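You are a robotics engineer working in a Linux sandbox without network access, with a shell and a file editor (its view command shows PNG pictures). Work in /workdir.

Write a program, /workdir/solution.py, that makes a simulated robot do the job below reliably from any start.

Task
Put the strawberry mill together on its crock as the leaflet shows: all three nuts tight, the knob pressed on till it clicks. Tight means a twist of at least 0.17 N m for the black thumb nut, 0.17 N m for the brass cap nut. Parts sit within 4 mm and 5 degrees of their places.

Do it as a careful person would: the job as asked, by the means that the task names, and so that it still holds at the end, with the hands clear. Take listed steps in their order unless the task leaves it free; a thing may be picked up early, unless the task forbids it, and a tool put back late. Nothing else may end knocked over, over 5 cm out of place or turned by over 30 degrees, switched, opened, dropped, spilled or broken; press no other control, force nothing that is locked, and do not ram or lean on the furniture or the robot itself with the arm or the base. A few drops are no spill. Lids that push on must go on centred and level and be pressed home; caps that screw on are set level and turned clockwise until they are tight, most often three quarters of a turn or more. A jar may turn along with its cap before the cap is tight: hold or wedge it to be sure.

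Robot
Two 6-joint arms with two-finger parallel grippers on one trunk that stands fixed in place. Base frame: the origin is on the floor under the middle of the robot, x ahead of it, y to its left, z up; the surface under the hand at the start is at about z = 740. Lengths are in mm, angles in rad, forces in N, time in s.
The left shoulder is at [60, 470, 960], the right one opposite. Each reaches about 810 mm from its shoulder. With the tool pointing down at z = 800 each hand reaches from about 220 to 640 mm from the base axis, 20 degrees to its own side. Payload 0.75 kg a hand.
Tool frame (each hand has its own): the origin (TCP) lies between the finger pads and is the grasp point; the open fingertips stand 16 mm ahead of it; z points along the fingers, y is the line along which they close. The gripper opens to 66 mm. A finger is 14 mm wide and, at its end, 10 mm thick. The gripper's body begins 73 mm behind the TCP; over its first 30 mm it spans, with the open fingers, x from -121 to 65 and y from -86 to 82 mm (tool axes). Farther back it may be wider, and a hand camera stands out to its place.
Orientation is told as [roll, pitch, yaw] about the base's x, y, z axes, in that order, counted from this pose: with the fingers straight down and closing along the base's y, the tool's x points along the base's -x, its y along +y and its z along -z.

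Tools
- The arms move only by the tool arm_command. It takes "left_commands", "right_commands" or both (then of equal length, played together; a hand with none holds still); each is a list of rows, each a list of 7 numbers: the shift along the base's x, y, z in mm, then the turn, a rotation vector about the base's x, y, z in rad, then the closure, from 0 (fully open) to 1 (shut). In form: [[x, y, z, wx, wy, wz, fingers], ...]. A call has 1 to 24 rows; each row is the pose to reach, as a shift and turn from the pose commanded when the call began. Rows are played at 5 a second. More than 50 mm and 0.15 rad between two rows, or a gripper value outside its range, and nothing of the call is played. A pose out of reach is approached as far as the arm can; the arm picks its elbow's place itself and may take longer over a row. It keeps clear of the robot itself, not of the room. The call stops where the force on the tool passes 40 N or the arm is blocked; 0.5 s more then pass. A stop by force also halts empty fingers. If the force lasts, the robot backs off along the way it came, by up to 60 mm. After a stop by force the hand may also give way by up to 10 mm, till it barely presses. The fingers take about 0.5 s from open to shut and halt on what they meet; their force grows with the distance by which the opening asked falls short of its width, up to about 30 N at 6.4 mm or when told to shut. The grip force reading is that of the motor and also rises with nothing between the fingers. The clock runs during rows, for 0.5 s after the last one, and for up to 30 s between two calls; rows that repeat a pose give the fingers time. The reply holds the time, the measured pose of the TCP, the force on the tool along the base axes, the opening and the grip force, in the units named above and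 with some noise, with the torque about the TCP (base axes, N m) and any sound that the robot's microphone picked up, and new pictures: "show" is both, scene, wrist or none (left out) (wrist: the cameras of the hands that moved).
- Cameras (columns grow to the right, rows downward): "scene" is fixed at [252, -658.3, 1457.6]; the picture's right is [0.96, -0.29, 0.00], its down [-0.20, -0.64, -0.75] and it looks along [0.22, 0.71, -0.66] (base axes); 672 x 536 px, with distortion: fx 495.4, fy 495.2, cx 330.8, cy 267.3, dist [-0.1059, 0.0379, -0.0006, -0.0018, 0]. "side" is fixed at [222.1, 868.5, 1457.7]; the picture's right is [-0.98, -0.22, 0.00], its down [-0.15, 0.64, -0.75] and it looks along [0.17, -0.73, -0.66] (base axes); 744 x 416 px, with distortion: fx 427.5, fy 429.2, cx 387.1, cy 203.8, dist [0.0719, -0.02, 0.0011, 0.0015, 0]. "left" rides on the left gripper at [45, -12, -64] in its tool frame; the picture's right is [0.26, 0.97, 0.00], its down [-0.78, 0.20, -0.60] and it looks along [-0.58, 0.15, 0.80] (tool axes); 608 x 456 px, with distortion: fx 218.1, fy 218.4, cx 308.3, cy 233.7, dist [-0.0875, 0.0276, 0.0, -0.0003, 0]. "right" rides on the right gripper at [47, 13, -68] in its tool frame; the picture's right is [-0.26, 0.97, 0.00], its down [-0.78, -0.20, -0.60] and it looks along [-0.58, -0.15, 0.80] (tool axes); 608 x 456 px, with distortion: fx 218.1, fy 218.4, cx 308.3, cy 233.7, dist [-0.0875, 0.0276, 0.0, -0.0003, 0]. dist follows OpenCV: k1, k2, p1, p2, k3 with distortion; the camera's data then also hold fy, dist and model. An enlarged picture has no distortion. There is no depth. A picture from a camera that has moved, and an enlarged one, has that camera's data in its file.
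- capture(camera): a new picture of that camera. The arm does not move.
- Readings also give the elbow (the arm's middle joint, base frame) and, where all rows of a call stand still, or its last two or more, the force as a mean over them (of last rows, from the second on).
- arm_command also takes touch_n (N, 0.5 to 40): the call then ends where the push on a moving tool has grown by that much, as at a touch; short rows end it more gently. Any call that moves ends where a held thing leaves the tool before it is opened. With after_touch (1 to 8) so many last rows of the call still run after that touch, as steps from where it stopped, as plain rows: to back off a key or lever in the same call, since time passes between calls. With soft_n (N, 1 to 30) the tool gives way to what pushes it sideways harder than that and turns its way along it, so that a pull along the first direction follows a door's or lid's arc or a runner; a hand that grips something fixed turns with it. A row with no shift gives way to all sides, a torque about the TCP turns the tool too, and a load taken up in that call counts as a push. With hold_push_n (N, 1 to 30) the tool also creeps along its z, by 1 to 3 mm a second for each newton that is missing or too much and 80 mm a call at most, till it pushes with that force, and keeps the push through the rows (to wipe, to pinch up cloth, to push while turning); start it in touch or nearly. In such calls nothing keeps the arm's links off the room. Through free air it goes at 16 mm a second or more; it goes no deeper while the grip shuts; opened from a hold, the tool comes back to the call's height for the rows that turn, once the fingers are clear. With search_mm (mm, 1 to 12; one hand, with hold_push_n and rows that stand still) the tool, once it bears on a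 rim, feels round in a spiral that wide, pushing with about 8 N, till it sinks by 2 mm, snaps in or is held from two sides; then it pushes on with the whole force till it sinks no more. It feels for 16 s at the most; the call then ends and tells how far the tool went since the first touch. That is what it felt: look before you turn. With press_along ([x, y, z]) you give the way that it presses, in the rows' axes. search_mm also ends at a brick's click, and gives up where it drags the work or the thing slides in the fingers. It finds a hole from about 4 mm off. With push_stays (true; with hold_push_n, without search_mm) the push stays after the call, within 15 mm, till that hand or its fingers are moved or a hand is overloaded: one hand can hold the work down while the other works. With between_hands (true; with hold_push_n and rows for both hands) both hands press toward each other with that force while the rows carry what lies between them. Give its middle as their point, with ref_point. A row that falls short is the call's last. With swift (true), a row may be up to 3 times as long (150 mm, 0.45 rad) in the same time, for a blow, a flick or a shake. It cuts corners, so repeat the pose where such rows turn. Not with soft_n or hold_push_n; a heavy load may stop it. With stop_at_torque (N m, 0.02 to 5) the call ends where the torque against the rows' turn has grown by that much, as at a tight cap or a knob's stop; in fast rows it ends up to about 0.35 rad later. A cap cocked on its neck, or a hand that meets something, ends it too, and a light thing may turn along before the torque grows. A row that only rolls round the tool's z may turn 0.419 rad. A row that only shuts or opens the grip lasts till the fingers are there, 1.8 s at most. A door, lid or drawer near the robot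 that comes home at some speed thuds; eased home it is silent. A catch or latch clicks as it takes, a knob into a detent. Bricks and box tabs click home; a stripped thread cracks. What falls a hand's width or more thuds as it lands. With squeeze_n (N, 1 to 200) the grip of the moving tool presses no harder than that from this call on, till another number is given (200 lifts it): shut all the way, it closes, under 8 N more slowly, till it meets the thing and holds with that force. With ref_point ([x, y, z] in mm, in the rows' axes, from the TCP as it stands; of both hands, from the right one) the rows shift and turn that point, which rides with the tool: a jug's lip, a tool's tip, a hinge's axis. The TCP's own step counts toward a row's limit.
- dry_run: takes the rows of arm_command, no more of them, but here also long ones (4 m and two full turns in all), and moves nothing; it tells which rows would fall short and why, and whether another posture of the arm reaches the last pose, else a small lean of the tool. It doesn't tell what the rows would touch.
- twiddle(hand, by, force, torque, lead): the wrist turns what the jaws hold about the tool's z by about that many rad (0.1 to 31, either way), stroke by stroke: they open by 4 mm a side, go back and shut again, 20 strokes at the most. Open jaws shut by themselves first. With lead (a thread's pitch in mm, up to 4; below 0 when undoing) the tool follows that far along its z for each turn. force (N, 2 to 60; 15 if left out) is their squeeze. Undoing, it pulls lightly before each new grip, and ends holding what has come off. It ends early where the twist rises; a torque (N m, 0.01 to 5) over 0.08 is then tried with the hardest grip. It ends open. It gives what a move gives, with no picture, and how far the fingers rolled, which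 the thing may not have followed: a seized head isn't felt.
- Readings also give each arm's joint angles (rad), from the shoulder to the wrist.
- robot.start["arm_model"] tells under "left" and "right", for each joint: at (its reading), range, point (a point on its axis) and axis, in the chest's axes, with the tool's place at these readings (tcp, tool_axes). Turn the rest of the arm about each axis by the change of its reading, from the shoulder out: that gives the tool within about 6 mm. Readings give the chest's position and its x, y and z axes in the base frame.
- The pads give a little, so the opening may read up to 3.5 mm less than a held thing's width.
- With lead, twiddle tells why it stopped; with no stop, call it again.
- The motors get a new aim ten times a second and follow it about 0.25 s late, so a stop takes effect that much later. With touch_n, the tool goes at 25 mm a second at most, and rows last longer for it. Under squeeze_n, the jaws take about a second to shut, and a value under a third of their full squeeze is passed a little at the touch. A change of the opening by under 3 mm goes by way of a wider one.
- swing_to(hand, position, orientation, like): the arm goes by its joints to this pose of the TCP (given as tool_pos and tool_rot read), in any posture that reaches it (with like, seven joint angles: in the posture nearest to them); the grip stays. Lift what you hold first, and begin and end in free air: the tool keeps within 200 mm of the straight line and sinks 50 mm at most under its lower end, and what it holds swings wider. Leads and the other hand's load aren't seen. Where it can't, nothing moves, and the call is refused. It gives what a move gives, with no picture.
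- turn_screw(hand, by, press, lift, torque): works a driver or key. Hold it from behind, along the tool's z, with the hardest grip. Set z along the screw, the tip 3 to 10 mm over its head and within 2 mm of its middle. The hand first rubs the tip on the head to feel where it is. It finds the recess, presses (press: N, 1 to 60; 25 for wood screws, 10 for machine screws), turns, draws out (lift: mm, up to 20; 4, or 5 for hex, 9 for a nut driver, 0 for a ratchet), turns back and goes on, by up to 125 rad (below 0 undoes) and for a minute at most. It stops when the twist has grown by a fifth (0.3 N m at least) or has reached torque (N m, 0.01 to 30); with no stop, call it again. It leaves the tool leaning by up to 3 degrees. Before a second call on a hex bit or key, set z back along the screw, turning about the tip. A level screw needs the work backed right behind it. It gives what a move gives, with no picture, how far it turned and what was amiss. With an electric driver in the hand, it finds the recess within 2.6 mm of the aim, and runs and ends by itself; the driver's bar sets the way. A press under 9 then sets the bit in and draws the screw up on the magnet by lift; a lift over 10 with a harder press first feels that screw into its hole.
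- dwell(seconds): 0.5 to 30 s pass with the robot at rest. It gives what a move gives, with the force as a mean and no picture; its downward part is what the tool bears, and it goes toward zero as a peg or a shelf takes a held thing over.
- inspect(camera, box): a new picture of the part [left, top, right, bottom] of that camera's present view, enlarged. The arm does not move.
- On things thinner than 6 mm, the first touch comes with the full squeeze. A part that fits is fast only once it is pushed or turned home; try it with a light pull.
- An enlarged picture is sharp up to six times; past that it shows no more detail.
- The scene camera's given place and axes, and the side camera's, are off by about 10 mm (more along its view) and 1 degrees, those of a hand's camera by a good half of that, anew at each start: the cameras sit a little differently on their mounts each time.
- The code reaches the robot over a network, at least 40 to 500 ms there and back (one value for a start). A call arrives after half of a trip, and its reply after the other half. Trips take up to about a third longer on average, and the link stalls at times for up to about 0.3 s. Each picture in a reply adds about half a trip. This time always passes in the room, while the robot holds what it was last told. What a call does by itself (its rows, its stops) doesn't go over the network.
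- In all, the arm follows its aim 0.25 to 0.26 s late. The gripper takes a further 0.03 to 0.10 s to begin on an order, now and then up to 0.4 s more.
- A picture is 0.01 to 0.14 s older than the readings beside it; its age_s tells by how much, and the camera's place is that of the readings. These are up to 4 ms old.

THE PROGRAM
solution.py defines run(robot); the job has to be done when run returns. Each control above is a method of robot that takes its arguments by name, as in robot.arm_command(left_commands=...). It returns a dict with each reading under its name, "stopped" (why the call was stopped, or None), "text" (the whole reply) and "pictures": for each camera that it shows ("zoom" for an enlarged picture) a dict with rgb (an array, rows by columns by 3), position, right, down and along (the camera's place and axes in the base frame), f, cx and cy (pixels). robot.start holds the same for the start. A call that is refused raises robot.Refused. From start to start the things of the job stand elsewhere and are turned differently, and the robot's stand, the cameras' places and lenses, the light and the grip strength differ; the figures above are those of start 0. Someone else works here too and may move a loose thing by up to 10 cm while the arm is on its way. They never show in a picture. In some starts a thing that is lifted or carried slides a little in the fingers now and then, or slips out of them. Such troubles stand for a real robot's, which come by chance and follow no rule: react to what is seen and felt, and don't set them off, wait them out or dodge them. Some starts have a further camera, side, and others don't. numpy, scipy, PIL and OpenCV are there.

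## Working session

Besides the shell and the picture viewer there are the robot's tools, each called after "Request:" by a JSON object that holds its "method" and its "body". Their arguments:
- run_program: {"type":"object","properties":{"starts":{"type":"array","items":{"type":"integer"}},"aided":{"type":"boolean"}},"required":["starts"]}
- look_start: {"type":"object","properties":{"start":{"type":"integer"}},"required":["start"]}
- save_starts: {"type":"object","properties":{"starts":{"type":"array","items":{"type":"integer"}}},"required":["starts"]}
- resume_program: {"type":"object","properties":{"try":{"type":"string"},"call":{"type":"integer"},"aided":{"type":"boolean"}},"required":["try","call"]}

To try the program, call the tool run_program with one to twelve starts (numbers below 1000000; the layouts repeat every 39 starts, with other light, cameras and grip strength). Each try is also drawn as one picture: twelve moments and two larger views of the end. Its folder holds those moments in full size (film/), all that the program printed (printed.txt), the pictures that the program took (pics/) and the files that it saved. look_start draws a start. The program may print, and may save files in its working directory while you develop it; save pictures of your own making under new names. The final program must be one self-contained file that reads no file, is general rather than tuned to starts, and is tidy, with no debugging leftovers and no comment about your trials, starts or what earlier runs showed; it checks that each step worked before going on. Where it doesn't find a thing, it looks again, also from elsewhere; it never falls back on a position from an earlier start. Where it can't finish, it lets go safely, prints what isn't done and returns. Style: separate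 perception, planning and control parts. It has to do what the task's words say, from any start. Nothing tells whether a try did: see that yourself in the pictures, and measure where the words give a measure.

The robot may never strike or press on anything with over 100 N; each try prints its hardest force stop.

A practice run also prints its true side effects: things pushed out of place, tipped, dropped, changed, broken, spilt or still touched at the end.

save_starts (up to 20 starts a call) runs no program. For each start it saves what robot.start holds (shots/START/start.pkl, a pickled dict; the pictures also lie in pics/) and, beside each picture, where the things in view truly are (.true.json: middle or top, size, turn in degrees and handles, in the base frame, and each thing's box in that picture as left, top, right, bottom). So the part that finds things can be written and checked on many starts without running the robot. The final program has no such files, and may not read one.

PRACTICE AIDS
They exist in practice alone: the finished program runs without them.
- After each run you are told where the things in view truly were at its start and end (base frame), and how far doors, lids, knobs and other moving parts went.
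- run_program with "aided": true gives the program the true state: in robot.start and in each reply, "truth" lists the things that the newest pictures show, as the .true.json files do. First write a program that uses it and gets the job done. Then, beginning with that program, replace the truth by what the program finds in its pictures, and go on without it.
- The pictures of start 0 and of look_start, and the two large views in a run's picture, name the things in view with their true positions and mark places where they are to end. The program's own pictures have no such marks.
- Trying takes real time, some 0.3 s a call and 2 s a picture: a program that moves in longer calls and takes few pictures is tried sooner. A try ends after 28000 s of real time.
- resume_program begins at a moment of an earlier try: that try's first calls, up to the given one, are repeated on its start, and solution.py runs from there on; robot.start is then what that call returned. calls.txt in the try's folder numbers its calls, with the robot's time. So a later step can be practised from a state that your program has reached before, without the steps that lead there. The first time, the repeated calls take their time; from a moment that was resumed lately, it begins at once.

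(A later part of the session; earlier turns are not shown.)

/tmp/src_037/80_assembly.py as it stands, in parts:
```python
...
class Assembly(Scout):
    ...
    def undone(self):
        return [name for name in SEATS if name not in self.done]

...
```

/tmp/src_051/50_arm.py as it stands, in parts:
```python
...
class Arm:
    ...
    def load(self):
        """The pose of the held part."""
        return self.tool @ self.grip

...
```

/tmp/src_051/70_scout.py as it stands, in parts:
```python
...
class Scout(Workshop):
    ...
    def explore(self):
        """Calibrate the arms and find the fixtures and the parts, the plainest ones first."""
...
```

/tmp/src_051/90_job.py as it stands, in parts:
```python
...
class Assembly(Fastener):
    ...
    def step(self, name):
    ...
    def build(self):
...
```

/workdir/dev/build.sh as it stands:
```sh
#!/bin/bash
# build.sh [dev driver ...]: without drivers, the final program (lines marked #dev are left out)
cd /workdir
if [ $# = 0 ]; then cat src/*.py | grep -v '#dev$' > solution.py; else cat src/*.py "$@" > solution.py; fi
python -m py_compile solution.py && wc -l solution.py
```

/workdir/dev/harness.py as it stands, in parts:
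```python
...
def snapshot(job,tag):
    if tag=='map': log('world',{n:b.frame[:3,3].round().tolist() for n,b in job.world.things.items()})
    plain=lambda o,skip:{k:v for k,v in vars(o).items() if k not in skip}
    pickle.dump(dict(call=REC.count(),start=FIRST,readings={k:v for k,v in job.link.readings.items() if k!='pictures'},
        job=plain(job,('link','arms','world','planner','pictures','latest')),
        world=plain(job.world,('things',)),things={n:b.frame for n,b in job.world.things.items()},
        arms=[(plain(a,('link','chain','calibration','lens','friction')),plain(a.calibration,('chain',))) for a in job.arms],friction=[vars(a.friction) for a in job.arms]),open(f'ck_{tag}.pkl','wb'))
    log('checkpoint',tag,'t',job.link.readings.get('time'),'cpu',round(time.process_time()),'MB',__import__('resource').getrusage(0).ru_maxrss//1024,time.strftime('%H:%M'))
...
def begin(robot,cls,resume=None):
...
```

```bash
cd /workdir; sed -n 298,313p src/40_plan.py; cat src/30_kinematics.py src/50_arm.py; cat dev/p2.py
```

```text
                cost = max(strain(arm, joints) for joints in postures) / 2
                station = Station(arm, tool, stops[0], 0, AMPLE_ROOM, cost)
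                plan = Transfer(name, grasp, station, station, shifted(frame, way))
                best = plan if best is None or plan.cost < best.cost else best
        return best

    def neighbours(self, name, fixed):
        """The small loose parts close to a part, the closest first."""
        points = placed(self.world.frame(name), part_cloud(name))[:, :3]
        gaps = {other: body.distances(points, 35).min() for other, body in self.world.things.items()
                if other.split()[-1] in LOOKS and other not in (name, 'hopper', *fixed)}
        return sorted((other for other in gaps if gaps[other] < 35), key=gaps.get)

    def nearest(self, point):
        return min(self.arms, key=lambda arm: norm(point - arm.shoulder))



# =============================================================================
# The arms' kinematics, and their calibration from pictures
# =============================================================================

WRIST = (0, 0, -200.0)  # in the tool's frame
ARM_STRETCH = 596.0     # the most that is asked between shoulder and wrist
JOINT_MARGIN = np.array([0.1, 0.02, 0.1, 0.1, 0.1, 0.1])


class Chain:
    """An arm's six joints, as the robot describes them."""

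    def __init__(self, model, chest):
        self.used = [i for i, axis in enumerate(model['axis']) if norm(axis) > 0.5]
        self.axes = unit(np.array(model['axis'])[self.used]) @ chest[:3, :3].T
        self.points = carry(chest, np.array(model['point'])[self.used])
        self.rest = np.array(model['at'])[self.used]
        self.limits = np.array(model['range'])[self.used]
        self.tool = chest @ pose(model['tcp'], Rotation.from_matrix(np.transpose(model['tool_axes'])).as_matrix())
        self.shoulder = self.points[1]
        self.roll_sign = -np.sign(self.axes[5] @ self.tool[:3, 2])

    def forward(self, joints):
        """The tool's pose, and each joint's axis and a point on it."""
        rotation, shift, axes, points = np.eye(3), np.zeros(3), [], []
        for axis, point, angle in zip(self.axes, self.points, joints - self.rest):
            axes.append(rotation @ axis)
            points.append(rotation @ point + shift)
            rotation = rotation @ turn(axis * angle)
            shift = points[-1] - rotation @ point
        return pose(shift, rotation) @ self.tool, np.array(axes), np.array(points)

    def jacobian(self, joints, centre):
        _, axes, points = self.forward(joints)
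        return np.c_[np.cross(axes, centre - points), axes].T

    def allows(self, joints, margin=0.0):
        return bool(np.all((joints > self.limits[:, 0] + margin) & (joints < self.limits[:, 1] - margin)))

    def solve(self, goal, joints):
        """The joint angles near the given ones that put the tool at goal, or None."""
        for _ in range(30):
            tool, axes, points = self.forward(joints)
            error = difference(tool, goal, tool[:3, 3])
            if norm(error * (1, 1, 1, 200, 200, 200)) < 0.01:
                return joints
            step = np.linalg.lstsq(np.c_[np.cross(axes, tool[:3, 3] - points), axes].T, error, rcond=1e-7)[0]
            joints = joints + step * min(1.0, 0.4 / np.abs(step).max())
        return None

    def posture(self, goal):
        """Joint angles for a tool pose with the elbow up, or None.

        The wrist is bent down, or up where the tool is nearly level.
        """
        wrist = carry(goal, WRIST) - self.shoulder
        if norm(wrist) > ARM_STRETCH or norm(wrist[:2]) < 120:
            return None
        way = 1 if goal[2, 2] < -0.35 else -1
        bend = 2 * np.arccos(norm(wrist) / 606)
        rise = np.arcsin(wrist[2] / norm(wrist))
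        joints = np.array([bearing(wrist) * self.axes[0, 2], 1.375 - rise - bend / 2, 0.196 + bend, 0, way, 0])
        tool, axes, _ = self.forward(joints)
        forearm = axes[3] * np.sign(axes[3] @ wrist)
        joints[4] = way * np.arccos(np.clip(forearm @ goal[:3, 2], -1, 1))
        joints[3] = turn_of(turn_between(axes[4], way * np.cross(forearm, goal[:3, 2]))) @ axes[3]
        tool, axes, _ = self.forward(joints)
        joints[5] = turn_of(goal @ inverse(tool)) @ axes[5]
        joints = self.solve(goal, joints)
        if joints is None or way * joints[4] < 0.15 or abs(joints[3]) > 2.0:
            return None
        return joints if self.allows(joints, JOINT_MARGIN) else None


class Calibration:
    """Where an arm's tool and camera truly are when its motors report a pose.

    The errors are: offset and sag of each joint, the camera's place on its
    mount (shift and turn, in the tool's axes) and the shift of the arm's foot.
    """
    OFFSET, SAG, MOUNT, FOOT = slice(0, 6), slice(6, 12), slice(12, 18), slice(18, 21)
    SPREAD = np.r_[np.array([1, 1, 1, 3, 3, 3, 0.01, 0.5, 0.5, 2, 2, 0.01]) * DEG,
                   12, 12, 12, [0.5 * DEG] * 3, 4, 4, 4]

    def __init__(self, chain):
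        self.chain = chain
        self.errors = np.zeros(len(self.SPREAD))
        self.expected, self.firmness = self.errors.copy(), np.diag(self.SPREAD ** -2)
        self.told_mounts = []

    def note_mount(self, read_tool, told_camera):
        self.told_mounts.append(inverse(read_tool) @ told_camera)
        mounts = np.array(self.told_mounts)
        self.told_mount = pose(mounts[:, :3, 3].mean(0), Rotation.from_matrix(mounts[:, :3, :3]).mean().as_matrix())

    @property
    def mount(self):
        """The camera's pose in the tool's frame."""
        return move_about(self.told_mount[:3, 3], self.errors[self.MOUNT]) @ self.told_mount

    def loads(self, joints):
        """How hard the hand's weight bears on each joint, about 1 at the most."""
        tool, axes, points = self.chain.forward(joints)
        levers = tool[:3, 3] - 120 * tool[:3, 2] - points
        return np.sum(np.cross(levers, -UP) * axes, 1) / (500, 500, 300, 200, 200, 200)

    def bend(self, joints):
        return self.errors[self.OFFSET] + self.errors[self.SAG] * self.loads(joints)

    def tool(self, joints):
        return shifted(self.chain.forward(joints + self.bend(joints))[0], self.errors[self.FOOT])

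    def joints_for(self, tool, near=None):
        """The joint readings at which the tool truly has this pose, or None."""
        goal = shifted(tool, -self.errors[self.FOOT])
        joints = self.chain.posture(goal) if near is None else self.chain.solve(goal, near)
        return None if joints is None else joints - self.bend(joints)

    def sensitivity(self, joints, centre):
        """How a thing seen at centre seems to move with each of the errors."""
        tool = self.tool(joints)
        axes, eye = tool[:3, :3], carry(tool, self.mount[:3, 3])
        jacobian = self.chain.jacobian(joints + self.bend(joints), centre - self.errors[self.FOOT])
        return np.hstack([jacobian, jacobian * self.loads(joints), np.vstack([axes, 0 * axes]),
                          np.vstack([-skew(centre - eye) @ axes, axes]), np.eye(6, 3)])


# =============================================================================
# Control
# =============================================================================

class Setback(Exception):
    """A step did not go as planned."""


STIFFNESS = np.array([43, 265, 227, 10.4, 37, 10.4])        # of the joints, N m per rad
DROOP = np.array([0, 22, 11, 0, 0, 0]) * 1e-3               # how far each joint hangs below its aim
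LEAST_STEP = np.array([0.3, 1.5, 1.5, 0.6, 0.3, 0.8]) * 1e-3
FAST, SLOW = dict(step=120, sweep=0.4, swift=True), dict(step=18, sweep=0.06)     # paces at which the hand rolls
TOUCH = 13.0            # an upward force that the joints' friction does not explain
BEARING = 4.0           # the least upward force that is read when a lowered part has come to rest


class Friction:
    """How far each joint's aim must lead for it to move, learnt by a Kalman filter as the arm moves."""
    USUAL = np.array([4.5, 13, 5, 2.5, 1.5, 4.5]) * 1e-3
    SCATTER = np.array([0.8, 3, 4, 1, 4, 1]) * 1e-3

    def __init__(self):
        self.band = self.USUAL.copy()
        self.lead = np.zeros(6)
        self.doubt = np.array([np.diag([0.01, band / 3]) ** 2 for band in self.band])

    def forget(self):
        self.lead = np.zeros(6)
        self.doubt[:, 0, 0] += 0.02 ** 2

    def learn(self, last_leg, travel):
        """Take in a move through free air."""
        self.doubt[:, 0, 0] += (0.1 * self.SCATTER + 8 * travel * self.SCATTER) ** 2
        self.doubt[:, 1, 1] += (0.02 * self.band) ** 2
        for k in range(6):
            slid = abs(last_leg[k]) > 1.5 * self.SCATTER[k]
            if slid or abs(self.lead[k]) > self.band[k]:
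                way = np.array([1, np.sign(last_leg[k] if slid else self.lead[k])])
                gain = self.doubt[k] @ way / (way @ self.doubt[k] @ way + self.SCATTER[k] ** 2)
                offset, wider = gain * (self.lead[k] - way[1] * self.band[k])
                self.lead[k] -= offset
                self.band[k] = np.clip(self.band[k] + wider, 0.4 * self.USUAL[k], 2.2 * self.USUAL[k])
                self.doubt[k] -= np.outer(gain, way @ self.doubt[k])


class Link:
    """The robot, and its latest readings."""

    def __init__(self, robot):
        self.robot = robot
        self.readings = dict(robot.start)
        self.clicked = False    # whether a catch was heard since this was last cleared

    def call(self, control, **arguments):
        try:
            reply = getattr(self.robot, control)(**arguments)
        except self.robot.Refused as refusal:
            raise Setback(f'the robot refused a move ({refusal})') from refusal
        self.readings.update(reply)
        heard = str(reply.get('heard'))
        self.clicked = self.clicked or 'click' in heard or 'snap' in heard
        return reply


class Arm:
    """One arm, moved joint by joint so that friction and softness are allowed for."""

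    def __init__(self, link, side):
        self.link, self.side = link, side
        start = link.robot.start
        chest = pose(start['chest position'], Rotation.from_matrix(np.transpose(start['chest axes'])).as_matrix())
        self.chain = Chain(start['arm_model'][side], chest)
        self.calibration = Calibration(self.chain)
        self.lens = Picture(start['pictures'][side])
        self.calibration.note_mount(self.read_tool, self.lens.told)
        self.shoulder = self.chain.shoulder
        self.friction = Friction()
        self.idle_torques = [0.11]          # what rolling the open hand has taken, in N m
        self.closure = 0.0
        self.clear_view = None              # the pixels that the open fingers leave free
        self.held, self.grip = None, None   # the part in the fingers, and its pose in the tool's frame
        self.joints = self.reading('joint angles')[self.chain.used]
        self.take_readings()

    def reading(self, name):
        return np.array(self.link.readings[f'{self.side}_{name}'])

    @property
    def read_tool(self):
        rotation = Rotation.from_euler('xyz', self.reading('tool_rot')).as_matrix()
        return pose(self.reading('tool_pos'), rotation @ FINGERS_DOWN)

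    @property
    def tool(self):
        return self.calibration.tool(self.joints)

    @property
    def gap(self):
        return float(self.reading('finger_gap'))

    @property
    def load(self):
        """The pose of the held part."""
        return self.tool @ self.grip

    @property
    def roll(self):
        """The last joint's angle, counted anticlockwise as the hand's camera sees it."""
        return float(self.chain.roll_sign * self.joints[5])

    @property
    def twist(self):
        """The clockwise torque that the upright hand gives beyond its wrist's friction, in N m."""
        return float(self.reading('ft_torque')[2] - np.median(self.idle_torques))

    def take_readings(self, read_tool=None):
        coarse = self.reading('joint angles')[self.chain.used]
        exact = self.chain.solve(self.read_tool if read_tool is None else read_tool, coarse)
        joints = coarse if exact is None else exact
        self.friction.lead = self.friction.lead + self.joints - joints
        self.joints = joints

    def lens_at(self, tool):
        """The hand's camera at a pose of the tool, to tell what it would see."""
        self.lens.frame = tool @ self.calibration.mount
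        return self.lens

    def photograph(self, points=None):
        """A picture from the hand's camera, enlarged to some points if they are given."""
        if points is None:
            picture = Picture(self.link.call('capture', camera=self.side)['pictures'][self.side])
        else:
            size = np.array([self.lens.width, self.lens.height])
            pixels = np.clip(self.lens_at(self.tool).project(points), 0, size)
            half = np.maximum(np.ptp(pixels, axis=0) / 2 + 6, size / 12)
            middle = np.clip((pixels.min(0) + pixels.max(0)) / 2, size / 12, size - size / 12)
            box = [int(v) for v in np.r_[np.maximum(middle - half, 0), np.minimum(middle + half, size)]]
            picture = Picture(self.link.call('inspect', camera=self.side, box=box)['pictures']['zoom'])
        self.calibration.note_mount(self.read_tool, picture.told)
        self.take_readings(picture.told @ inverse(self.calibration.told_mount))
        picture.side, picture.joints, picture.frame = self.side, self.joints, self.tool @ self.calibration.mount
        return picture

    def send(self, changes, free=True, step=40.0, sweep=0.135, **options):
        """Change the joints' aims by each of the given amounts in turn; True unless the robot stopped.

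        A row moves the tool by step mm and turns it by sweep at the most, and the motion starts and ends gently.
        """
        start, before = self.joints - DROOP + self.friction.lead, self.joints
        corners = start + np.vstack([np.zeros(6), changes])
        path = np.vstack([corners[:1]] + [np.linspace(a, b, int(np.abs(a - b).max() / 0.05) + 2)[1:]
                                          for a, b in zip(corners, corners[1:])])
        frames = [self.chain.forward(joints)[0] for joints in path]
        legs = [difference(a, b, a[:3, 3]) for a, b in zip(frames, frames[1:])]
        covered = np.cumsum([0] + [max(norm(d[:3]), norm(d[3:]) * step / sweep, 1e-6) for d in legs])
        marks = [0.0]
        while marks[-1] < covered[-1]:
            marks.append(marks[-1] + min(step, 10 + 0.8 * marks[-1], 1.5 + 0.55 * (covered[-1] - marks[-1])))
        aims = [self.chain.forward(interpolated(mark, covered, path))[0] for mark in marks]
        for first in range(0, len(aims) - 1, 24):
            base = aims[first]
            rows = [[*map(float, difference(base, aim, base[:3, 3])), self.closure]
                    for aim in aims[first + 1:first + 25]]
            reply = self.link.call('arm_command', **{f'{self.side}_commands': rows}, **options)
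            if reply['stopped']:
                break
        self.take_readings()
        moved = self.joints - before
        self.friction.lead = self.friction.lead + changes[-1]
        if reply['stopped']:
            self.friction.forget()
            if self.held and 'left the tool' in reply['stopped']:
                raise Setback(f'the {self.held} slipped out of the fingers')
        elif free:
            last_leg = moved if len(changes) == 1 else moved - changes[-2] + np.sign(moved) * self.friction.band
            self.friction.learn(last_leg, np.abs(moved[:5]).max())
        return not reply['stopped']

    def follow(self, waypoints, force=None, **options):
        """Go through some joint readings, with the aims leading by the friction's band and by a force at the end."""
        changes, last = [], self.joints
        for joints in waypoints:
            effort = np.zeros(6) if force is None or joints is not waypoints[-1] else self.lead_for(force)
            way = joints - last + effort
            lead = np.sign(way) * self.friction.band * (np.abs(way) > LEAST_STEP)
            changes.append(joints - self.joints + effort + lead - self.friction.lead)
            last = joints
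        return self.send(changes, **options)

    def line(self, goal, start=None):
        """Joint readings along the straight way to a tool pose, or None."""
        tool, joints = (self.tool, self.joints) if start is None else (start, self.calibration.joints_for(start))
        waypoints = []
        way = difference(tool, goal, tool[:3, 3])
        count = int(max(norm(way[:3]) / 30, norm(way[3:]) / 0.12)) + 1
        for k in range(count):
            joints = self.calibration.joints_for(move_about(tool[:3, 3], way * (k + 1) / count) @ tool, joints)
            if joints is None or not self.chain.allows(joints):
                return None
            waypoints.append(joints)
        return waypoints

    def glide(self, goal, **options):
        waypoints = self.line(goal)
        return waypoints is not None and self.follow(waypoints, **options)

    def settle(self, goal, point=(0, 0, 12.0), within=0.4, height=1.5, tries=8):
        """Bring the tool to a pose, and a point that rides with it very near its place.

        The big joints stick, so the wrist alone makes up the last millimetres.
        """
        for _ in range(tries):
            tool = self.tool
            centre = carry(tool, point)
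            error = difference(tool, goal, centre)
            if norm(carry(goal, WRIST)[:2] - carry(tool, WRIST)[:2]) > 2.5 + within or abs(error[2]) > height:
                if not self.glide(goal, step=15) or self.reading('contact_force')[2] > TOUCH:
                    raise Setback('the hand cannot get to its place')
            elif norm(error[:2]) > within or abs(error[5]) > 0.2 * DEG + within / 100:
                weights = np.array([1, 1, 0.2, 10, 10, 100])
                jacobian = self.chain.jacobian(self.joints, centre)[:, 3:] * weights[:, None]
                change = np.linalg.solve(jacobian.T @ jacobian + 10 ** 2 * np.eye(3), jacobian.T @ (error * weights))
                self.follow([self.joints + np.r_[0, 0, 0, change]])
            else:
                return True
        return False

    def lead_for(self, force):
        """How far the aims must run ahead of the joints for the tool to push with a force."""
        return self.chain.jacobian(self.joints, self.tool[:3, 3])[:3].T @ force / 1000 / STIFFNESS

    def ease(self):
        """Stop pushing on whatever the tool touches."""
        return self.follow([self.joints], free=False, step=10)

    def roll_by(self, angle, **options):
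        """Turn the last joint's aim alone; whatever push the other joints give stays."""
        done = self.send([np.eye(6)[5] * self.chain.roll_sign * angle], free=False, **options)
        if done and self.closure < 1 and abs(angle) > 1:
            self.idle_torques.append(abs(self.reading('ft_torque')[2]))
        return done

    def roll_to(self, angle, **options):
        return self.roll_by(angle - self.roll - self.chain.roll_sign * self.friction.lead[5], **options)

    def swing(self, joints):
        """Let the robot take the arm to some joint readings, even through the straight wrist."""
        tool, like = self.chain.forward(joints)[0], self.reading('joint angles')
        like[self.chain.used] = joints
        angles = Rotation.from_matrix(tool[:3, :3] @ FINGERS_DOWN).as_euler('xyz')
        reply = self.link.call('swing_to', hand=self.side, position=tool[:3, 3].tolist(), orientation=angles.tolist(),
                               like=like.tolist())
        self.take_readings()
        self.friction.forget()
        return not reply['stopped']

    def set_gap(self, gap, **options):
        self.closure = float(np.clip(1 - gap / FULL_GAP, 0, 1))
        self.send([np.zeros(6)], free=False, **options)
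exec(open('/workdir/dev/worlds.py').read())
job=offline('048_start55','hop'); W=job.world; PL=job.planner
for A in job.arms: A.calibration.errors[:]=0
def log(*a): pass
ORDER=list(SEATS); OUT=[]
def at(A,tool): A.joints=A.calibration.joints_for(tool)
def rest(A):
    o=0.1*np.sign(A.shoulder[1]); at(A,pose(A.shoulder + 260 * heading(o) + 50 * UP, pointing(o, 0.1)))
def pick(T):
    A=T.arm; rest(A); job.link.readings[A.side+'_finger_gap']=T.pick.opening
    OUT.append(f'{T.name[:3]}:{A.side[0]}{T.grasp.lean/DEG:.0f}/{T.cost:.1f}'+'!in'*(PL.route(A,T.pick.above) is None))
    W.things.pop(T.name); at(A,shifted(T.pick.tool,25*UP)); A.held=T.name; A.grip=inverse(T.grasp.tool); job.link.readings[A.side+'_finger_gap']=T.grasp.width
def travel(A,goal):
    if PL.route(A,goal) is None: OUT.append('!out')
def shift(T): pick(T); travel(T.arm,shifted(T.goal,25*UP)@T.grasp.tool); T.arm.held=None; W.put(T.name,T.goal)
def drag(T): W.move(job.mill,T.goal@inverse(W.frame('crock'))); OUT.append(f'->{T.goal[:2,3].round().astype(int).tolist()}{yaw_of(T.goal)/DEG:.0f}')
def nudge(T): OUT.append(f'nudge:{T.name[:3]}{T.grasp.lean/DEG:.0f}'); W.put(T.name,T.goal)
job.nudge=nudge
job.pick,job.travel,job.shift,job.drag=pick,travel,shift,drag
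def layout(s,meddle=None):
    global rng; rng=np.random.default_rng(s+100*int(os.environ.get('SEED',0)))
    true_world(s,W); W.clutter=np.zeros((0,2)); t=time.process_time(); job.mill=['crock']; job.undone=list(ORDER); OUT.clear()
    if 'right tray' not in W.things: return
    x=W.frame('right tray')[0,3]; fx=250 if x<470 else 300 if x<520 else 335 if x<570 else 400
    fx=round(x-205 if x<590 else 400,-1); W.table=np.array([[-1,0,fx],[0,-1,W.frame('right tray')[1,3]-200],[0,1,-800.],[1,0,-1000]])
    for n in ORDER:
        C=W.frame('crock'); OUT.append('|')
        try:
            if n not in W.things: raise Setback('unseen')
            if n=='hopper' or PL.awkwardness(C[:2,3],yaw_of(C),[n])>3.5: job.arrange()
            if meddle: meddle(n)
            T=job.fetch(n); T.arm.held=None; W.put(n,job.seats(n)[0] if n=='hopper' else T.goal)
        except Setback as e: pickle.dump((n,{k:b.frame for k,b in W.things.items()},W.table,list(job.mill),list(job.undone)),open(f'/tmp/dead_{s}_{n[:3]}_{os.environ.get("SEED",0)}.pkl','wb')); OUT.append(f'!!{n} {e}'); W.put(n,job.seats(n)[0])
        job.mill.append(n); job.undone.remove(n)
        if n=='cap':
            A=PL.nearest(W.frame('cap')[:3,3]); bar=W.frame('bar'); y=yaw_of(bar)+np.pi*(bar[:3,0]@(A.shoulder-bar[:3,3])<0); W.put('crank',standing(*W.frame('crank')[:3,3],y))
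    print(s,*OUT,'t%.0f'%(time.process_time()-t),flush=True)
rng=np.random.default_rng(int(os.environ.get('SEED',0)))
def beside_mill(n):
    if n in ('second nut','crank','knob','paddle'):
        for _ in range(200):
            p=W.frame('crock')[:3,3]+rng.uniform(85,140)*heading(rng.uniform(-1.6,1.6)); F=standing(*p[:2],W.support(p),rng.uniform(0,6.3))
            if W.clearance(placed(shifted(F,6*UP),part_cloud(n)),[n])>5.5: W.put(n,F); return
def anywhere(n):
    if rng.random()<0.5:
        for _ in range(200):
            p=W.frame(n)[:3,3]+rng.uniform(40,110)*heading(rng.uniform(0,6.3)); F=standing(*p[:2],W.support(p),yaw_of(W.frame(n))+rng.uniform(-.5,.5))
            cl=placed(shifted(F,6*UP),part_cloud(n))
            if W.clearance(cl,[n])>5.5 and inside(W.table,cl[:,:3]).min()>2: W.put(n,F); OUT.append('*'); return
for s in sys.argv[1:]: layout(int(s.rstrip('mr')),beside_mill if 'm' in s else anywhere if 'r' in s else None)
```

Request:
{"method": "save_starts", "body": {"starts": [28,29,30,31,32,33,34,35,36,37,38]}}

```text
shots/28: start.pkl, pics/000_scene.true.json, pics/000_right.true.json, pics/000_left.true.json, pics/000_side.true.json
shots/29: start.pkl, pics/000_scene.true.json, pics/000_right.true.json, pics/000_left.true.json, pics/000_side.true.json
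shots/30: start.pkl, pics/000_scene.true.json, pics/000_right.true.json, pics/000_left.true.json, pics/000_side.true.json
shots/31: start.pkl, pics/000_scene.true.json, pics/000_right.true.json, pics/000_left.true.json, pics/000_side.true.json
shots/32: start.pkl, pics/000_scene.true.json, pics/000_right.true.json, pics/000_left.true.json, pics/000_side.true.json
shots/33: start.pkl, pics/000_scene.true.json, pics/000_right.true.json, pics/000_left.true.json, pics/000_side.true.json
shots/34: start.pkl, pics/000_scene.true.json, pics/000_right.true.json, pics/000_left.true.json, pics/000_side.true.json
shots/35: start.pkl, pics/000_scene.true.json, pics/000_right.true.json, pics/000_left.true.json, pics/000_side.true.json
shots/36: start.pkl, pics/000_scene.true.json, pics/000_right.true.json, pics/000_left.true.json, pics/000_side.true.json
shots/37: start.pkl, pics/000_scene.true.json, pics/000_right.true.json, pics/000_left.true.json, pics/000_side.true.json
shots/38: start.pkl, pics/000_scene.true.json, pics/000_right.true.json, pics/000_left.true.json, pics/000_side.true.json
```

```bash
cd /workdir; cat dev/worlds.py; cat src/25_map.py; sed -n 60,136p src/00_head.py | grep "^def "; grep -n "def \|^class \|^[A-Z]" src/10_shape.py; python - <<'EOF'
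import json,glob
for s in range(39):
    T={}
    for f in glob.glob(f'/workdir/shots/{s}/pics/*.true.json'):
        d=json.load(open(f)); d=d if isinstance(d,list) else d.get('things',d)
        for t in d: T[(t['name'],tuple(t['centre']))]=t
    out=[(t['name'].split()[-1],t.get('tilt')) for t in T.values() if t.get('tilt',0) and t['tilt']>3 and any(k in t['name'] for k in('mill','nut','knob','bar','sieve')) and 'leaf' not in t['name']]
    if out: print(s,out)
    if s==38: print([t for t in T.values() if 'mill crank' in t['name']])
EOF
```

```text
exec(open('/workdir/dev/off.py').read()); exec(open('/workdir/dev/truth.py').read())
def true_world(s,W=None):
    W=W or World(); W.things={}; nuts=0; T=things(s)
    for t in T:
        if t['name'] in NAMES:
            n=NAMES[t['name']]
            if n=='nut': n=['nut','second nut'][nuts]; nuts+=1
            W.put(n,true_frame(t))
    return W


TABLE = 740.0
FARTHEST = 830.0    # how far ahead a hand can take a thing from the table
# How a part shows from above: its colour, the inner and outer radius of a ring, the height of its upper side,
# and how much of the ring it fills.
LOOKS = dict(crock=('cream', 0, 69, 90, 0.6), hopper=('grey', 45, 68, 45, 0.8), bar=('red', 0, 100, 20, 0.16),
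             sieve=('steel', 0, 44, 6, 0.9), paddle=('black', 0, 42, 14, 0.6), crank=('steel', 0, 24, 14, 0.45),
             knob=('red', 0, 12, 24, 0.9), cap=('brass', 0, 12, 12, 0.8), nut=('black', 0, 13, 12, 0.7))


def inside(edges, points):
    """How far some points lie within a convex outline, given by its line equations."""
    return np.min(-points[..., :2] @ edges[:, :2].T - edges[:, 2], axis=-1)


def ramp(value, low, high):
    return np.clip((value - low) / (high - low), 0, 1).astype(np.float32)


def opened(mask, size):
    """A mask without what is narrower than so many cells."""
    return cv2.morphologyEx(mask.astype(np.uint8), cv2.MORPH_OPEN, np.ones((size, size), np.uint8))


def colour_shares(picture):
    """For each colour that matters, how far each pixel has it.

    Wood and trays, the warmest large surfaces, are the measure: their warmth is 1, that of grey about 0.
    """
    r, g, b = cv2.split(np.log(cv2.GaussianBlur(picture.rgb.astype(np.float32), (0, 0), 0.8) + 8))
    warmth, redness, yellowness, light = r - b, r - g, 2 * g - r - b, (r + g + b) / 3
    top = (redness < 0.4) & picture.free
    top &= np.abs(warmth - np.percentile(warmth[top], 88) + 0.05) < 0.17
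    warmth, light = 1 + (warmth - np.median(warmth[top])) / 0.48, light - np.median(light[top])
    redness += 0.18 - np.percentile(redness[top], 85)
    yellowness -= np.percentile(yellowness[top], 15)
    grey = ramp(warmth, 0.65, 0.3) * ramp(redness, -0.2, -0.1) * ramp(redness, 0.4, 0.2)
    warm = ramp(warmth, 0.6, 0.8) * ramp(redness, 0.5, 0.35)
    dark = ramp(light, -0.2, -0.7)
    return dict(grey=grey, steel=grey * (1 - 0.7 * dark), black=grey * (0.3 + 0.7 * dark), red=ramp(redness, 0.35, 0.7),
                cream=ramp(warmth, 0.85, 0.65) * ramp(warmth, 0.05, 0.3) * ramp(light, -0.9, -0.5),
                brass=ramp(g - b - np.median((g - b)[top]), 0.33, 0.68), yellow=warm * ramp(yellowness, 0.07, 0.15),
                top=warm, lit=warm * ramp(light, -0.8, -0.4))


def finger_mask(pictures):
    """The pixels that are dark in all of a hand's pictures: its own open fingers."""
    lightest = np.max([cv2.cvtColor(p.rgb, cv2.COLOR_RGB2GRAY) for p in pictures], axis=0)
    return (lightest < 0.45 * np.median(lightest[:len(lightest) // 3])).astype(np.uint8)


def silhouette(picture, body):
    """The pixels that a body covers, taken as convex."""
    mask = np.zeros(picture.rgb.shape[:2], np.uint8)
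    points = carry(body.frame, body.shape.cloud(max(4.0, 5 * body.shape.spacing)))
    points = points[unit(points - picture.eye) @ picture.frame[:3, 2] > 0.4]
    if len(points) > 3:
        cv2.fillConvexPoly(mask, cv2.convexHull(picture.project(points).round().astype(np.int32)), 1)
    return cv2.dilate(mask, np.ones((7, 7), np.uint8)) > 0


class TopView:
    """The table as seen from straight above, pieced together from pictures of the hands' cameras."""
    CELL = 2.5
    GRID = np.stack(np.meshgrid(np.arange(150, 950, CELL), np.arange(-700, 750, CELL), indexing='ij'), -1)

    def __init__(self, pictures):
        self.pictures = pictures

    def share(self, colour, height, known=()):
        """How much of a colour each cell shows at some height over the table, and whether it is seen at all."""
        points = np.dstack([self.GRID, np.full(self.GRID.shape[:2], TABLE + height)])
        total, weights = np.zeros((2, *self.GRID.shape[:2]), np.float32)
        for picture in self.pictures:
            free = picture.free & ~np.any([silhouette(picture, body) for body in known], axis=0)
            pixels = picture.project(points)
            weight = picture.shows(pixels) * picture.sample(free.astype(np.float32), pixels)
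            weight *= np.maximum(-unit(points - picture.eye)[..., 2], 0) ** 10
            total += weight * picture.sample(colour_shares(picture)[colour], pixels)
            weights += weight
        return total / (weights + 1e-9), weights > 0.002

    def patches(self, colour, height, least_area):
        """The corners of each large patch of a colour, the largest first."""
        share, seen = self.share(colour, height)
        mask = opened((share > 0.5) & seen, 3)
        outlines = [self.GRID[o[:, 0, 1], o[:, 0, 0]].astype(np.float32)
                    for o in cv2.findContours(mask, cv2.RETR_EXTERNAL, cv2.CHAIN_APPROX_NONE)[0]]
        return sorted((o for o in outlines if cv2.contourArea(o) > least_area), key=cv2.contourArea, reverse=True)

    def best_match(self, signs, probes, places, yaws):
        """The pose at which some probes (x, y, weight) agree best with a map of values from -1 to 1."""
        best = []
        for yaw in yaws:
            cells = (places[:, None] + probes[:, :2] @ about_z(yaw)[:2, :2].T - self.GRID[0, 0]) / self.CELL
            scores = ndimage.map_coordinates(signs, cells.transpose(2, 0, 1), order=1) @ probes[:, 2]
            best.append((scores.max(), standing(*places[scores.argmax()], TABLE, yaw)))
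        return max(best, key=lambda found: found[0])[1]

    def table(self):
        """The edges of the table top, as line equations.  Those within the hands' reach are fitted."""
        share, seen = self.share('lit', 0)
        probes = np.array([(x, y, np.sign(x)) for x in (-20, -6, 6, 20) for y in range(-500, 501, 20)], float)
        wood = np.where(seen, 2 * share - 1, 0)
        near = self.best_match(wood, probes, self.GRID[10:160, 280], spaced(12 * DEG, 0.3 * DEG))
        right = self.best_match(wood, probes[np.abs(probes[:, 1]) < 230], self.GRID[150, 10:150],
                                yaw_of(near) + np.pi / 2 + spaced(1.5 * DEG, 0.3 * DEG))
        outline = ConvexHull(np.vstack(self.patches('lit', 0, 2e4))).equations
        return np.vstack([outline] + [(*-edge[:2, 0], edge[:2, 0] @ edge[:2, 3]) for edge in (near, right)])

    def clutter(self, known):
        """Points of the things on the table that are not among the known bodies."""
        share, seen = self.share('top', 0, known)
        strange = opened((share < 0.25) & seen, 6)
        return self.GRID[::2, ::2][strange[::2, ::2] > 0]

    def trays(self):
        """The poses of the trays, told by their yellow edges on the wood."""
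        share, seen = self.share('yellow', 9)
        yellow, found = np.where(seen, 2 * share - 1, 0), {}
        edge = np.vstack([np.linspace(a, (-a[1], a[0]), 24) for a in rectangle(-1, 1, -1, 1)])
        probes = np.vstack([np.c_[edge * (TRAY_HALF + out), np.full(len(edge), np.sign(-out))]
                            for out in (-8, -3, 3, 8)])
        for outline in self.patches('yellow', 9, 2e4)[::-1]:
            corners = cv2.boxPoints(cv2.minAreaRect(outline))
            side = max(corners[1] - corners[0], corners[2] - corners[1], key=norm)
            places = corners.mean(0) + list(itertools.product(spaced(16, 1), repeat=2))
            tray = self.best_match(yellow, probes, places, wrap(bearing(side), np.pi) + spaced(4 * DEG, 0.4 * DEG))
            found['left tray' if tray[1, 3] > 0 else 'right tray'] = tray
        return found

    def leaflet(self, known):
        """The pose of the leaflet's board, told by its pale foot on the wood."""
        share, seen = self.share('top', 3, known)
        wood = np.where(seen, 2 * share - 1, 0)
        probes = np.array([(x, y, np.sign(-x)) for x in (-20, -6, 6, 20) for y in range(-200, 201, 20)]
                          + [(x, y, 2) for x in (6, 20) for y in (-235, -220, 220, 235)], float)
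        return self.best_match(wood, probes, self.GRID[150:300:2, 160:400:4].reshape(-1, 2), spaced(20 * DEG, 2 * DEG))

    def candidates(self, name, known, table, lift=0.0):
        """Places that look like a part, the likeliest first; known bodies are left out of the pictures."""
        colour, inner, radius, height, fill = LOOKS[name.split()[-1]]
        top, seen = self.share('top', height + lift, known)
        widest = (1.5 * radius + 15) / self.CELL
        far_from_top = ndimage.distance_transform_edt(np.pad((top < 0.7) & seen, 60, constant_values=True)) > widest
        on_table = ndimage.distance_transform_edt(~far_from_top)[60:-60, 60:-60] > widest
        on_table &= (inside(table, self.GRID) > 0) & (self.GRID[..., 0] < FARTHEST)
        share, seen = self.share(colour, height + lift, known)
        seen = (seen & on_table).astype(np.float32)
        span = np.arange(-int(radius / 2 + 6), int(radius / 2 + 6) + 1) * self.CELL
        away = np.hypot(*np.meshgrid(span, span))
        means = []
        ring, surroundings = (away >= inner) & (away < radius), (away > radius + 4) & (away < 1.25 * radius + 13)
        for kernel, least in ((ring, 0.8), (surroundings, 0.3)):
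            kernel = kernel.astype(np.float32) / kernel.sum()
            means.append(cv2.filter2D(share * seen, -1, kernel) / np.maximum(cv2.filter2D(seen, -1, kernel), least))
        response = (means[0] - 0.8 * means[1]) / fill * on_table
        highest = ndimage.maximum_filter(response, int(max(radius, 20) / self.CELL) * 2 + 1)
        peaks = (response == highest) & (response > 0.2)
        print('candidates', name, np.sort(response[peaks])[::-1][:3], self.GRID[peaks][np.argsort(-response[peaks])][:3].tolist(), file=LOG)  #dev
        return [np.r_[place, TABLE] for place in self.GRID[peaks][np.argsort(-response[peaks])]]
def about_z(angle):
def turn_between(a, b):
def pose(position=(0, 0, 0), rotation=None):
def standing(x, y, z, yaw=0.0):
def inverse(frame):
def carry(frame, points):
def shifted(frame, by):
def turned_about(frame, point, rotation):
def move_about(centre, vector):
def difference(frame, goal, centre):
def yaw_of(frame):
def tilt_of(frame):
def heading(angle):
def bearing(vector):
def interpolated(at, marks, rows):
def skew(v):
9:CUES = np.array([(0, 0, 0), (0, 1, 0), (0, 0, -1), (0, -1, 0), (1, 0, 0), (-1, 0, 0)], float)
10:PLAIN, COOL, RED, WARM, DARK, BRIGHT = range(6)
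11:SKIN = 0.3
14:def cue_vectors(cues):
19:class Shape:
25:    def __init__(self, spacing, period=0.0):
35:    def middle(self):
38:    def _line(self, a, b, weight, cue, least=1):
43:    def ring(self, radius, z, cue=PLAIN, weight=1.0, at=(0, 0), skip=None):
51:    def path(self, corners, cue=PLAIN, weight=1.0):
56:    def outline(self, corners, z, cue=PLAIN, weight=1.0, closed=True):
59:    def wall(self, r0, z0, r1, z1, cue=PLAIN, weight=1.0, at=(0, 0)):
63:    def lathe(self, profile, at=(0, 0)):
72:    def rod(self, radius, z0, z1, at=(0, 0)):
75:    def prism(self, corners, z0, z1, holes=()):
79:        def inside(x, y, z):
86:    def hull(self, corners):
91:        def inside(x, y, z):
95:    def pin(self, radius, z0, z1, chamfer, weight=1.0, at=(0, 0)):
102:    def edges_from(self, eye):
113:    def grid(self):
128:    def surface(self):
137:    def cloud(self, spacing):
143:    def contains(self, points):
148:    def hides(self, points, eye):
166:def within(polygon, x, y):
179:def rectangle(x0, x1, y0, y1):
183:def arc(radius, start, end, count, at=(0, 0)):
187:def hexagon(across_flats, phase=0.0):
1 [('crank', 13)]
2 [('crank', 19)]
3 [('crank', 11)]
5 [('crank', 20)]
6 [('crank', 21)]
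8 [('crank', 10)]
10 [('crank', 41)]
12 [('crank', 18)]
15 [('crank', 20)]
17 [('crank', 12)]
18 [('crank', 17)]
20 [('crank', 17)]
22 [('crank', 10)]
25 [('crank', 18)]
26 [('crank', 16)]
30 [('crank', 15)]
31 [('crank', 10)]
34 [('crank', 13)]
38 [('crank', 110)]
[{'name': 'mill crank', 'centre': [453.0, -459.0, 748.0], 'size': [75.0, 24.0, 26.0], 'yaw': 2.0, 'tilt': 110, 'foot_top_z': [732.0, 765.0]}]
```

```bash
cd /workdir; cat dev/truth.py; python dev/p2.py 37 31 33 2>&1 | tail -5; cat dev/sl1.py | head -30
```

```text
import json,glob,pickle
import numpy as np
def things(s):
    T={}
    for f in sorted(glob.glob(f'/workdir/shots/{s}/pics/*.true.json')):
        for t in json.load(open(f))['things']:
            if 'size' in t: T[(t['name'],tuple(t['centre']))]=t
    return list(T.values())
37 | sie:l0/0.2 ->[386, 180]-172 hop:l0/0.1 | sie:l0/0.2 | pad:l0/0.1 | bar:r0/0.3 bar:l12/0.4 | nut:r12/0.2 nut:l0/0.1 | sec:r0/0.4 sec:l0/0.1 | cra:r12/0.3 cra:l12/0.3 | cap:r0/0.3 cap:l0/0.1 | kno:l50/4.0 kno:l0/0.2 t15
31 | pad:l0/0.2 ->[386, 212]114 hop:l0/0.1 | sie:l0/0.1 | pad:l0/0.1 | bar:r0/0.3 bar:l12/0.4 | nut:r0/0.4 nut:l0/0.1 | sec:r0/0.3 sec:l0/0.1 | cra:r12/2.7 cra:l12/0.3 | cap:r43/4.6 cap:l0/0.1 | kno:r35/2.2 kno:l0/0.1 t27
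33 | ->[386, 228]140 hop:l0/0.2 | sie:l0/0.1 | pad:l0/0.1 | bar:r12/0.4 bar:l0/0.3 | nut:r0/0.2 nut:l0/0.1 | sec:r35/2.0 sec:l0/0.1 | cra:r12/2.7 cra:l0/0.3 | cap:r35/2.2 cap:l0/0.1 | kno:r12/0.2 kno:l0/0.1 t17
import glob,pickle,re,os,numpy as np
N={'stoneware crock':'crock','mill hopper':'hopper','sieve disc':'sieve','mill paddle':'paddle','red bridge bar':'bar','mill crank':'crank','black thumb nut':'nut','brass cap nut':'cap','red crank knob':'knob'}
runs=[d for d in sorted(glob.glob('/workdir/runs/0*')) if os.path.basename(d)>='039' and os.path.exists(d+'/rec.pkl')]; n=0
for d in runs:
    R=pickle.load(open(d+'/rec.pkl','rb')); n+=1
    for i,(nm,k,r) in enumerate(R):
        if r.get('stopped') and 'left the tool' in r['stopped']:
            side='left' if 'left_commands' in k else 'right'; tcp=np.array(r[side+'_tool_pos'])
            j=i-1
            while side+'_tool_pos' not in R[j][2]: j-=1
            p=np.array(R[j][2][side+'_tool_pos'])
            before=[t for q in R[max(i-3,0):i] for t in q[2].get('truth',[]) if t['name'] in N and t['name']!='stoneware crock']
            if not before: continue
            t0=min(before[::-1],key=lambda t:np.linalg.norm(np.array(t['centre'])-p+(0,0,20))+(100 if t['foot_top_z'][0]<750 else 0))
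            after=[t for q in R[i:i+14] for t in q[2].get('truth',[]) if t['name']==t0['name']]
            t1=min(after[::-1],key=lambda t:np.linalg.norm(np.array(t['centre'][:2])-tcp[:2])//20) if after else None
            print(os.path.basename(d),i,N[t0['name']],re.search(r'row (\d+)',r['stopped']).group(1),'/',len(k.get('left_commands') or k.get('right_commands')),'from z',p[2].round(),'to',tcp[2].round(),'moved',np.linalg.norm(tcp-p).round(),'-> tilt',t1 and t1['tilt'],'foot',t1 and t1['foot_top_z'][0],'away',t1 and np.linalg.norm(np.array(t1['centre'][:2])-tcp[:2]).round())
print(n)
```

```bash
cd /workdir; cat > dev/main2.py <<'EOF'
def main(robot):
    job=begin(robot,Assembly)
    far=any(t['name']=='red crank knob' and t['centre'][0]>610 for t in robot.start['truth']) or any(t['name']=='mill crank' and t['tilt']>60 for t in robot.start['truth'])
    if far:
        job.explore(); snapshot(job,'map')
    else:
        job.undone=job.undone[:]; step=job.step
        def stop(name):
            if name=='nut': raise SystemExit
            step(name)
        job.step=stop
        try: job.build()
        except SystemExit: pass
    print('undone',job.undone,job.link.readings['time'])
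EOF
dev/build.sh dev/harness.py dev/main2.py
```

```text
3254 solution.py
```

Request:
{"method": "run_program", "body": {"starts": [31,37,38], "aided": true}}

```text
start 31: the program ran to its end; ended at 483 s after 330 calls; force stops 0; side effects: none; picture: runs/055_start31/film.png
truly, at the start (base frame, mm): stoneware crock middle [446.0, 7.0, 795.0], turned 94.0 degrees; mill hopper middle [578.0, 423.0, 775.0], turned -89.0 degrees; sieve disc middle [399.0, 480.0, 754.0], turned 152.0 degrees; mill paddle middle [472.0, 206.0, 773.0], turned -118.0 degrees; red bridge bar middle [505.0, -205.0, 759.0], turned 0.0 degrees; mill crank middle [496.0, -154.0, 763.0], turned -7.0 degrees; black thumb nut middle [347.0, -400.0, 747.0], turned 61.0 degrees; black thumb nut middle [413.0, -318.0, 751.0], turned 140.0 degrees; brass cap nut middle [587.0, -308.0, 752.0], turned 23.0 degrees; red crank knob middle [587.0, -12.0, 757.0], turned -22.0 degrees; yellow crank tray middle [505.0, -255.0, 748.0], turned -90.0 degrees
truly, at the end (base frame, mm): stoneware crock middle [378.0, 202.0, 795.0], turned 114.0 degrees; mill hopper middle [378.0, 201.0, 831.0], turned -65.0 degrees; sieve disc middle [379.0, 201.0, 813.0], turned 123.0 degrees; mill paddle middle [379.0, 201.0, 839.0], turned -111.0 degrees; red bridge bar middle [378.0, 201.0, 852.0], turned 115.0 degrees; mill crank middle [496.0, -154.0, 763.0], turned -7.0 degrees; black thumb nut middle [347.0, -400.0, 747.0], turned 61.0 degrees; black thumb nut middle [413.0, -318.0, 751.0], turned 140.0 degrees; brass cap nut middle [587.0, -308.0, 752.0], turned 23.0 degrees; red crank knob middle [587.0, -12.0, 757.0], turned -22.0 degrees; yellow hopper tray middle [508.0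, 422.0, 749.0], turned -89.0 degrees; yellow crank tray middle [505.0, -255.0, 748.0], turned -90.0 degrees
A setback on the way to the hopper: Can't get local object 'main.<locals>.stop'.
A setback on the way to the hopper: Can't get local object 'main.<locals>.stop'.
A setback on the way to the sieve: Can't get local object 'main.<locals>.stop'.
A setback on the way to the paddle: Can't get local object 'main.<locals>.stop'.
A setback on the way to the bar: Can't get local object 'main.<locals>.stop'.
undone ['nut', 'second nut', 'crank', 'cap', 'knob'] 483.0

start 37: the program ran to its end; ended at 177 s after 75 calls; force stops 0; side effects: none; picture: runs/055_start37/film.png
truly, at the start (base frame, mm): stoneware crock middle [439.0, 27.0, 795.0], turned -172.0 degrees; mill hopper middle [561.0, 442.0, 775.0], turned 65.0 degrees; sieve disc middle [456.0, 196.0, 750.0], turned 163.0 degrees; mill paddle middle [401.0, 358.0, 777.0], turned -88.0 degrees; red bridge bar middle [505.0, -205.0, 759.0], turned 0.0 degrees; mill crank middle [465.0, -325.0, 757.0], turned 29.0 degrees; black thumb nut middle [493.0, -112.0, 747.0], turned -180.0 degrees; black thumb nut middle [357.0, -423.0, 747.0], turned 34.0 degrees; brass cap nut middle [509.0, -414.0, 748.0], turned -109.0 degrees; red crank knob middle [625.0, 5.0, 757.0], turned 47.0 degrees; yellow crank tray middle [505.0, -255.0, 748.0], turned -90.0 degrees
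truly, at the end (base frame, mm): stoneware crock middle [439.0, 27.0, 795.0], turned -172.0 degrees; mill hopper middle [561.0, 442.0, 775.0], turned 65.0 degrees; sieve disc middle [456.0, 196.0, 750.0], turned 163.0 degrees; mill paddle middle [401.0, 358.0, 777.0], turned -88.0 degrees; red bridge bar middle [505.0, -205.0, 759.0], turned 0.0 degrees; mill crank middle [465.0, -325.0, 757.0], turned 29.0 degrees; black thumb nut middle [493.0, -112.0, 747.0], turned -180.0 degrees; black thumb nut middle [357.0, -423.0, 747.0], turned 34.0 degrees; brass cap nut middle [509.0, -414.0, 748.0], turned -109.0 degrees; red crank knob middle [625.0, 5.0, 757.0], turned 47.0 degrees; yellow crank tray middle [505.0, -255.0, 748.0], turned -90.0 degrees; yellow hopper tray middle [484.0, 417.0, 749.0], turned -88.0 degrees
undone ['hopper', 'sieve', 'paddle', 'bar', 'nut', 'second nut', 'crank', 'cap', 'knob'] 176.7

start 38: the program ran to its end; ended at 253 s after 112 calls; force stops 0; side effects: none; picture: runs/055_start38/film.png
truly, at the start (base frame, mm): stoneware crock middle [370.0, 60.0, 795.0], turned 64.0 degrees; mill hopper middle [499.0, 330.0, 775.0], turned -89.0 degrees; sieve disc middle [343.0, 382.0, 754.0], turned 91.0 degrees; mill paddle middle [544.0, -41.0, 773.0], turned -11.0 degrees; red bridge bar middle [455.0, -255.0, 759.0], turned 0.0 degrees; mill crank middle [453.0, -459.0, 748.0], turned 2.0 degrees; black thumb nut middle [357.0, -468.0, 747.0], turned 118.0 degrees; black thumb nut middle [389.0, -345.0, 751.0], turned -154.0 degrees; brass cap nut middle [606.0, -148.0, 748.0], turned 155.0 degrees; red crank knob middle [317.0, -250.0, 761.0], turned 142.0 degrees; yellow hopper tray middle [429.0, 329.0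, 749.0], turned -89.0 degrees; yellow crank tray middle [455.0, -305.0, 748.0], turned -90.0 degrees; mill leaflet middle [747.0, 66.0, 873.0], turned -91.0 degrees
truly, at the end (base frame, mm): stoneware crock middle [370.0, 60.0, 795.0], turned 64.0 degrees; mill hopper middle [499.0, 330.0, 775.0], turned -89.0 degrees; sieve disc middle [343.0, 382.0, 754.0], turned 91.0 degrees; mill paddle middle [544.0, -41.0, 773.0], turned -11.0 degrees; red bridge bar middle [455.0, -255.0, 759.0], turned 0.0 degrees; mill crank middle [453.0, -459.0, 748.0], turned 2.0 degrees; black thumb nut middle [357.0, -468.0, 747.0], turned 118.0 degrees; black thumb nut middle [389.0, -345.0, 751.0], turned -154.0 degrees; brass cap nut middle [606.0, -148.0, 748.0], turned 155.0 degrees; red crank knob middle [317.0, -250.0, 761.0], turned 142.0 degrees; yellow hopper tray middle [429.0, 329.0, 749.0], turned -89.0 degrees; yellow crank tray middle [455.0, -305.0, 748.0], turned -90.0 degrees
undone ['hopper', 'sieve', 'paddle', 'bar', 'nut', 'second nut', 'crank', 'cap', 'knob'] 252.1
```

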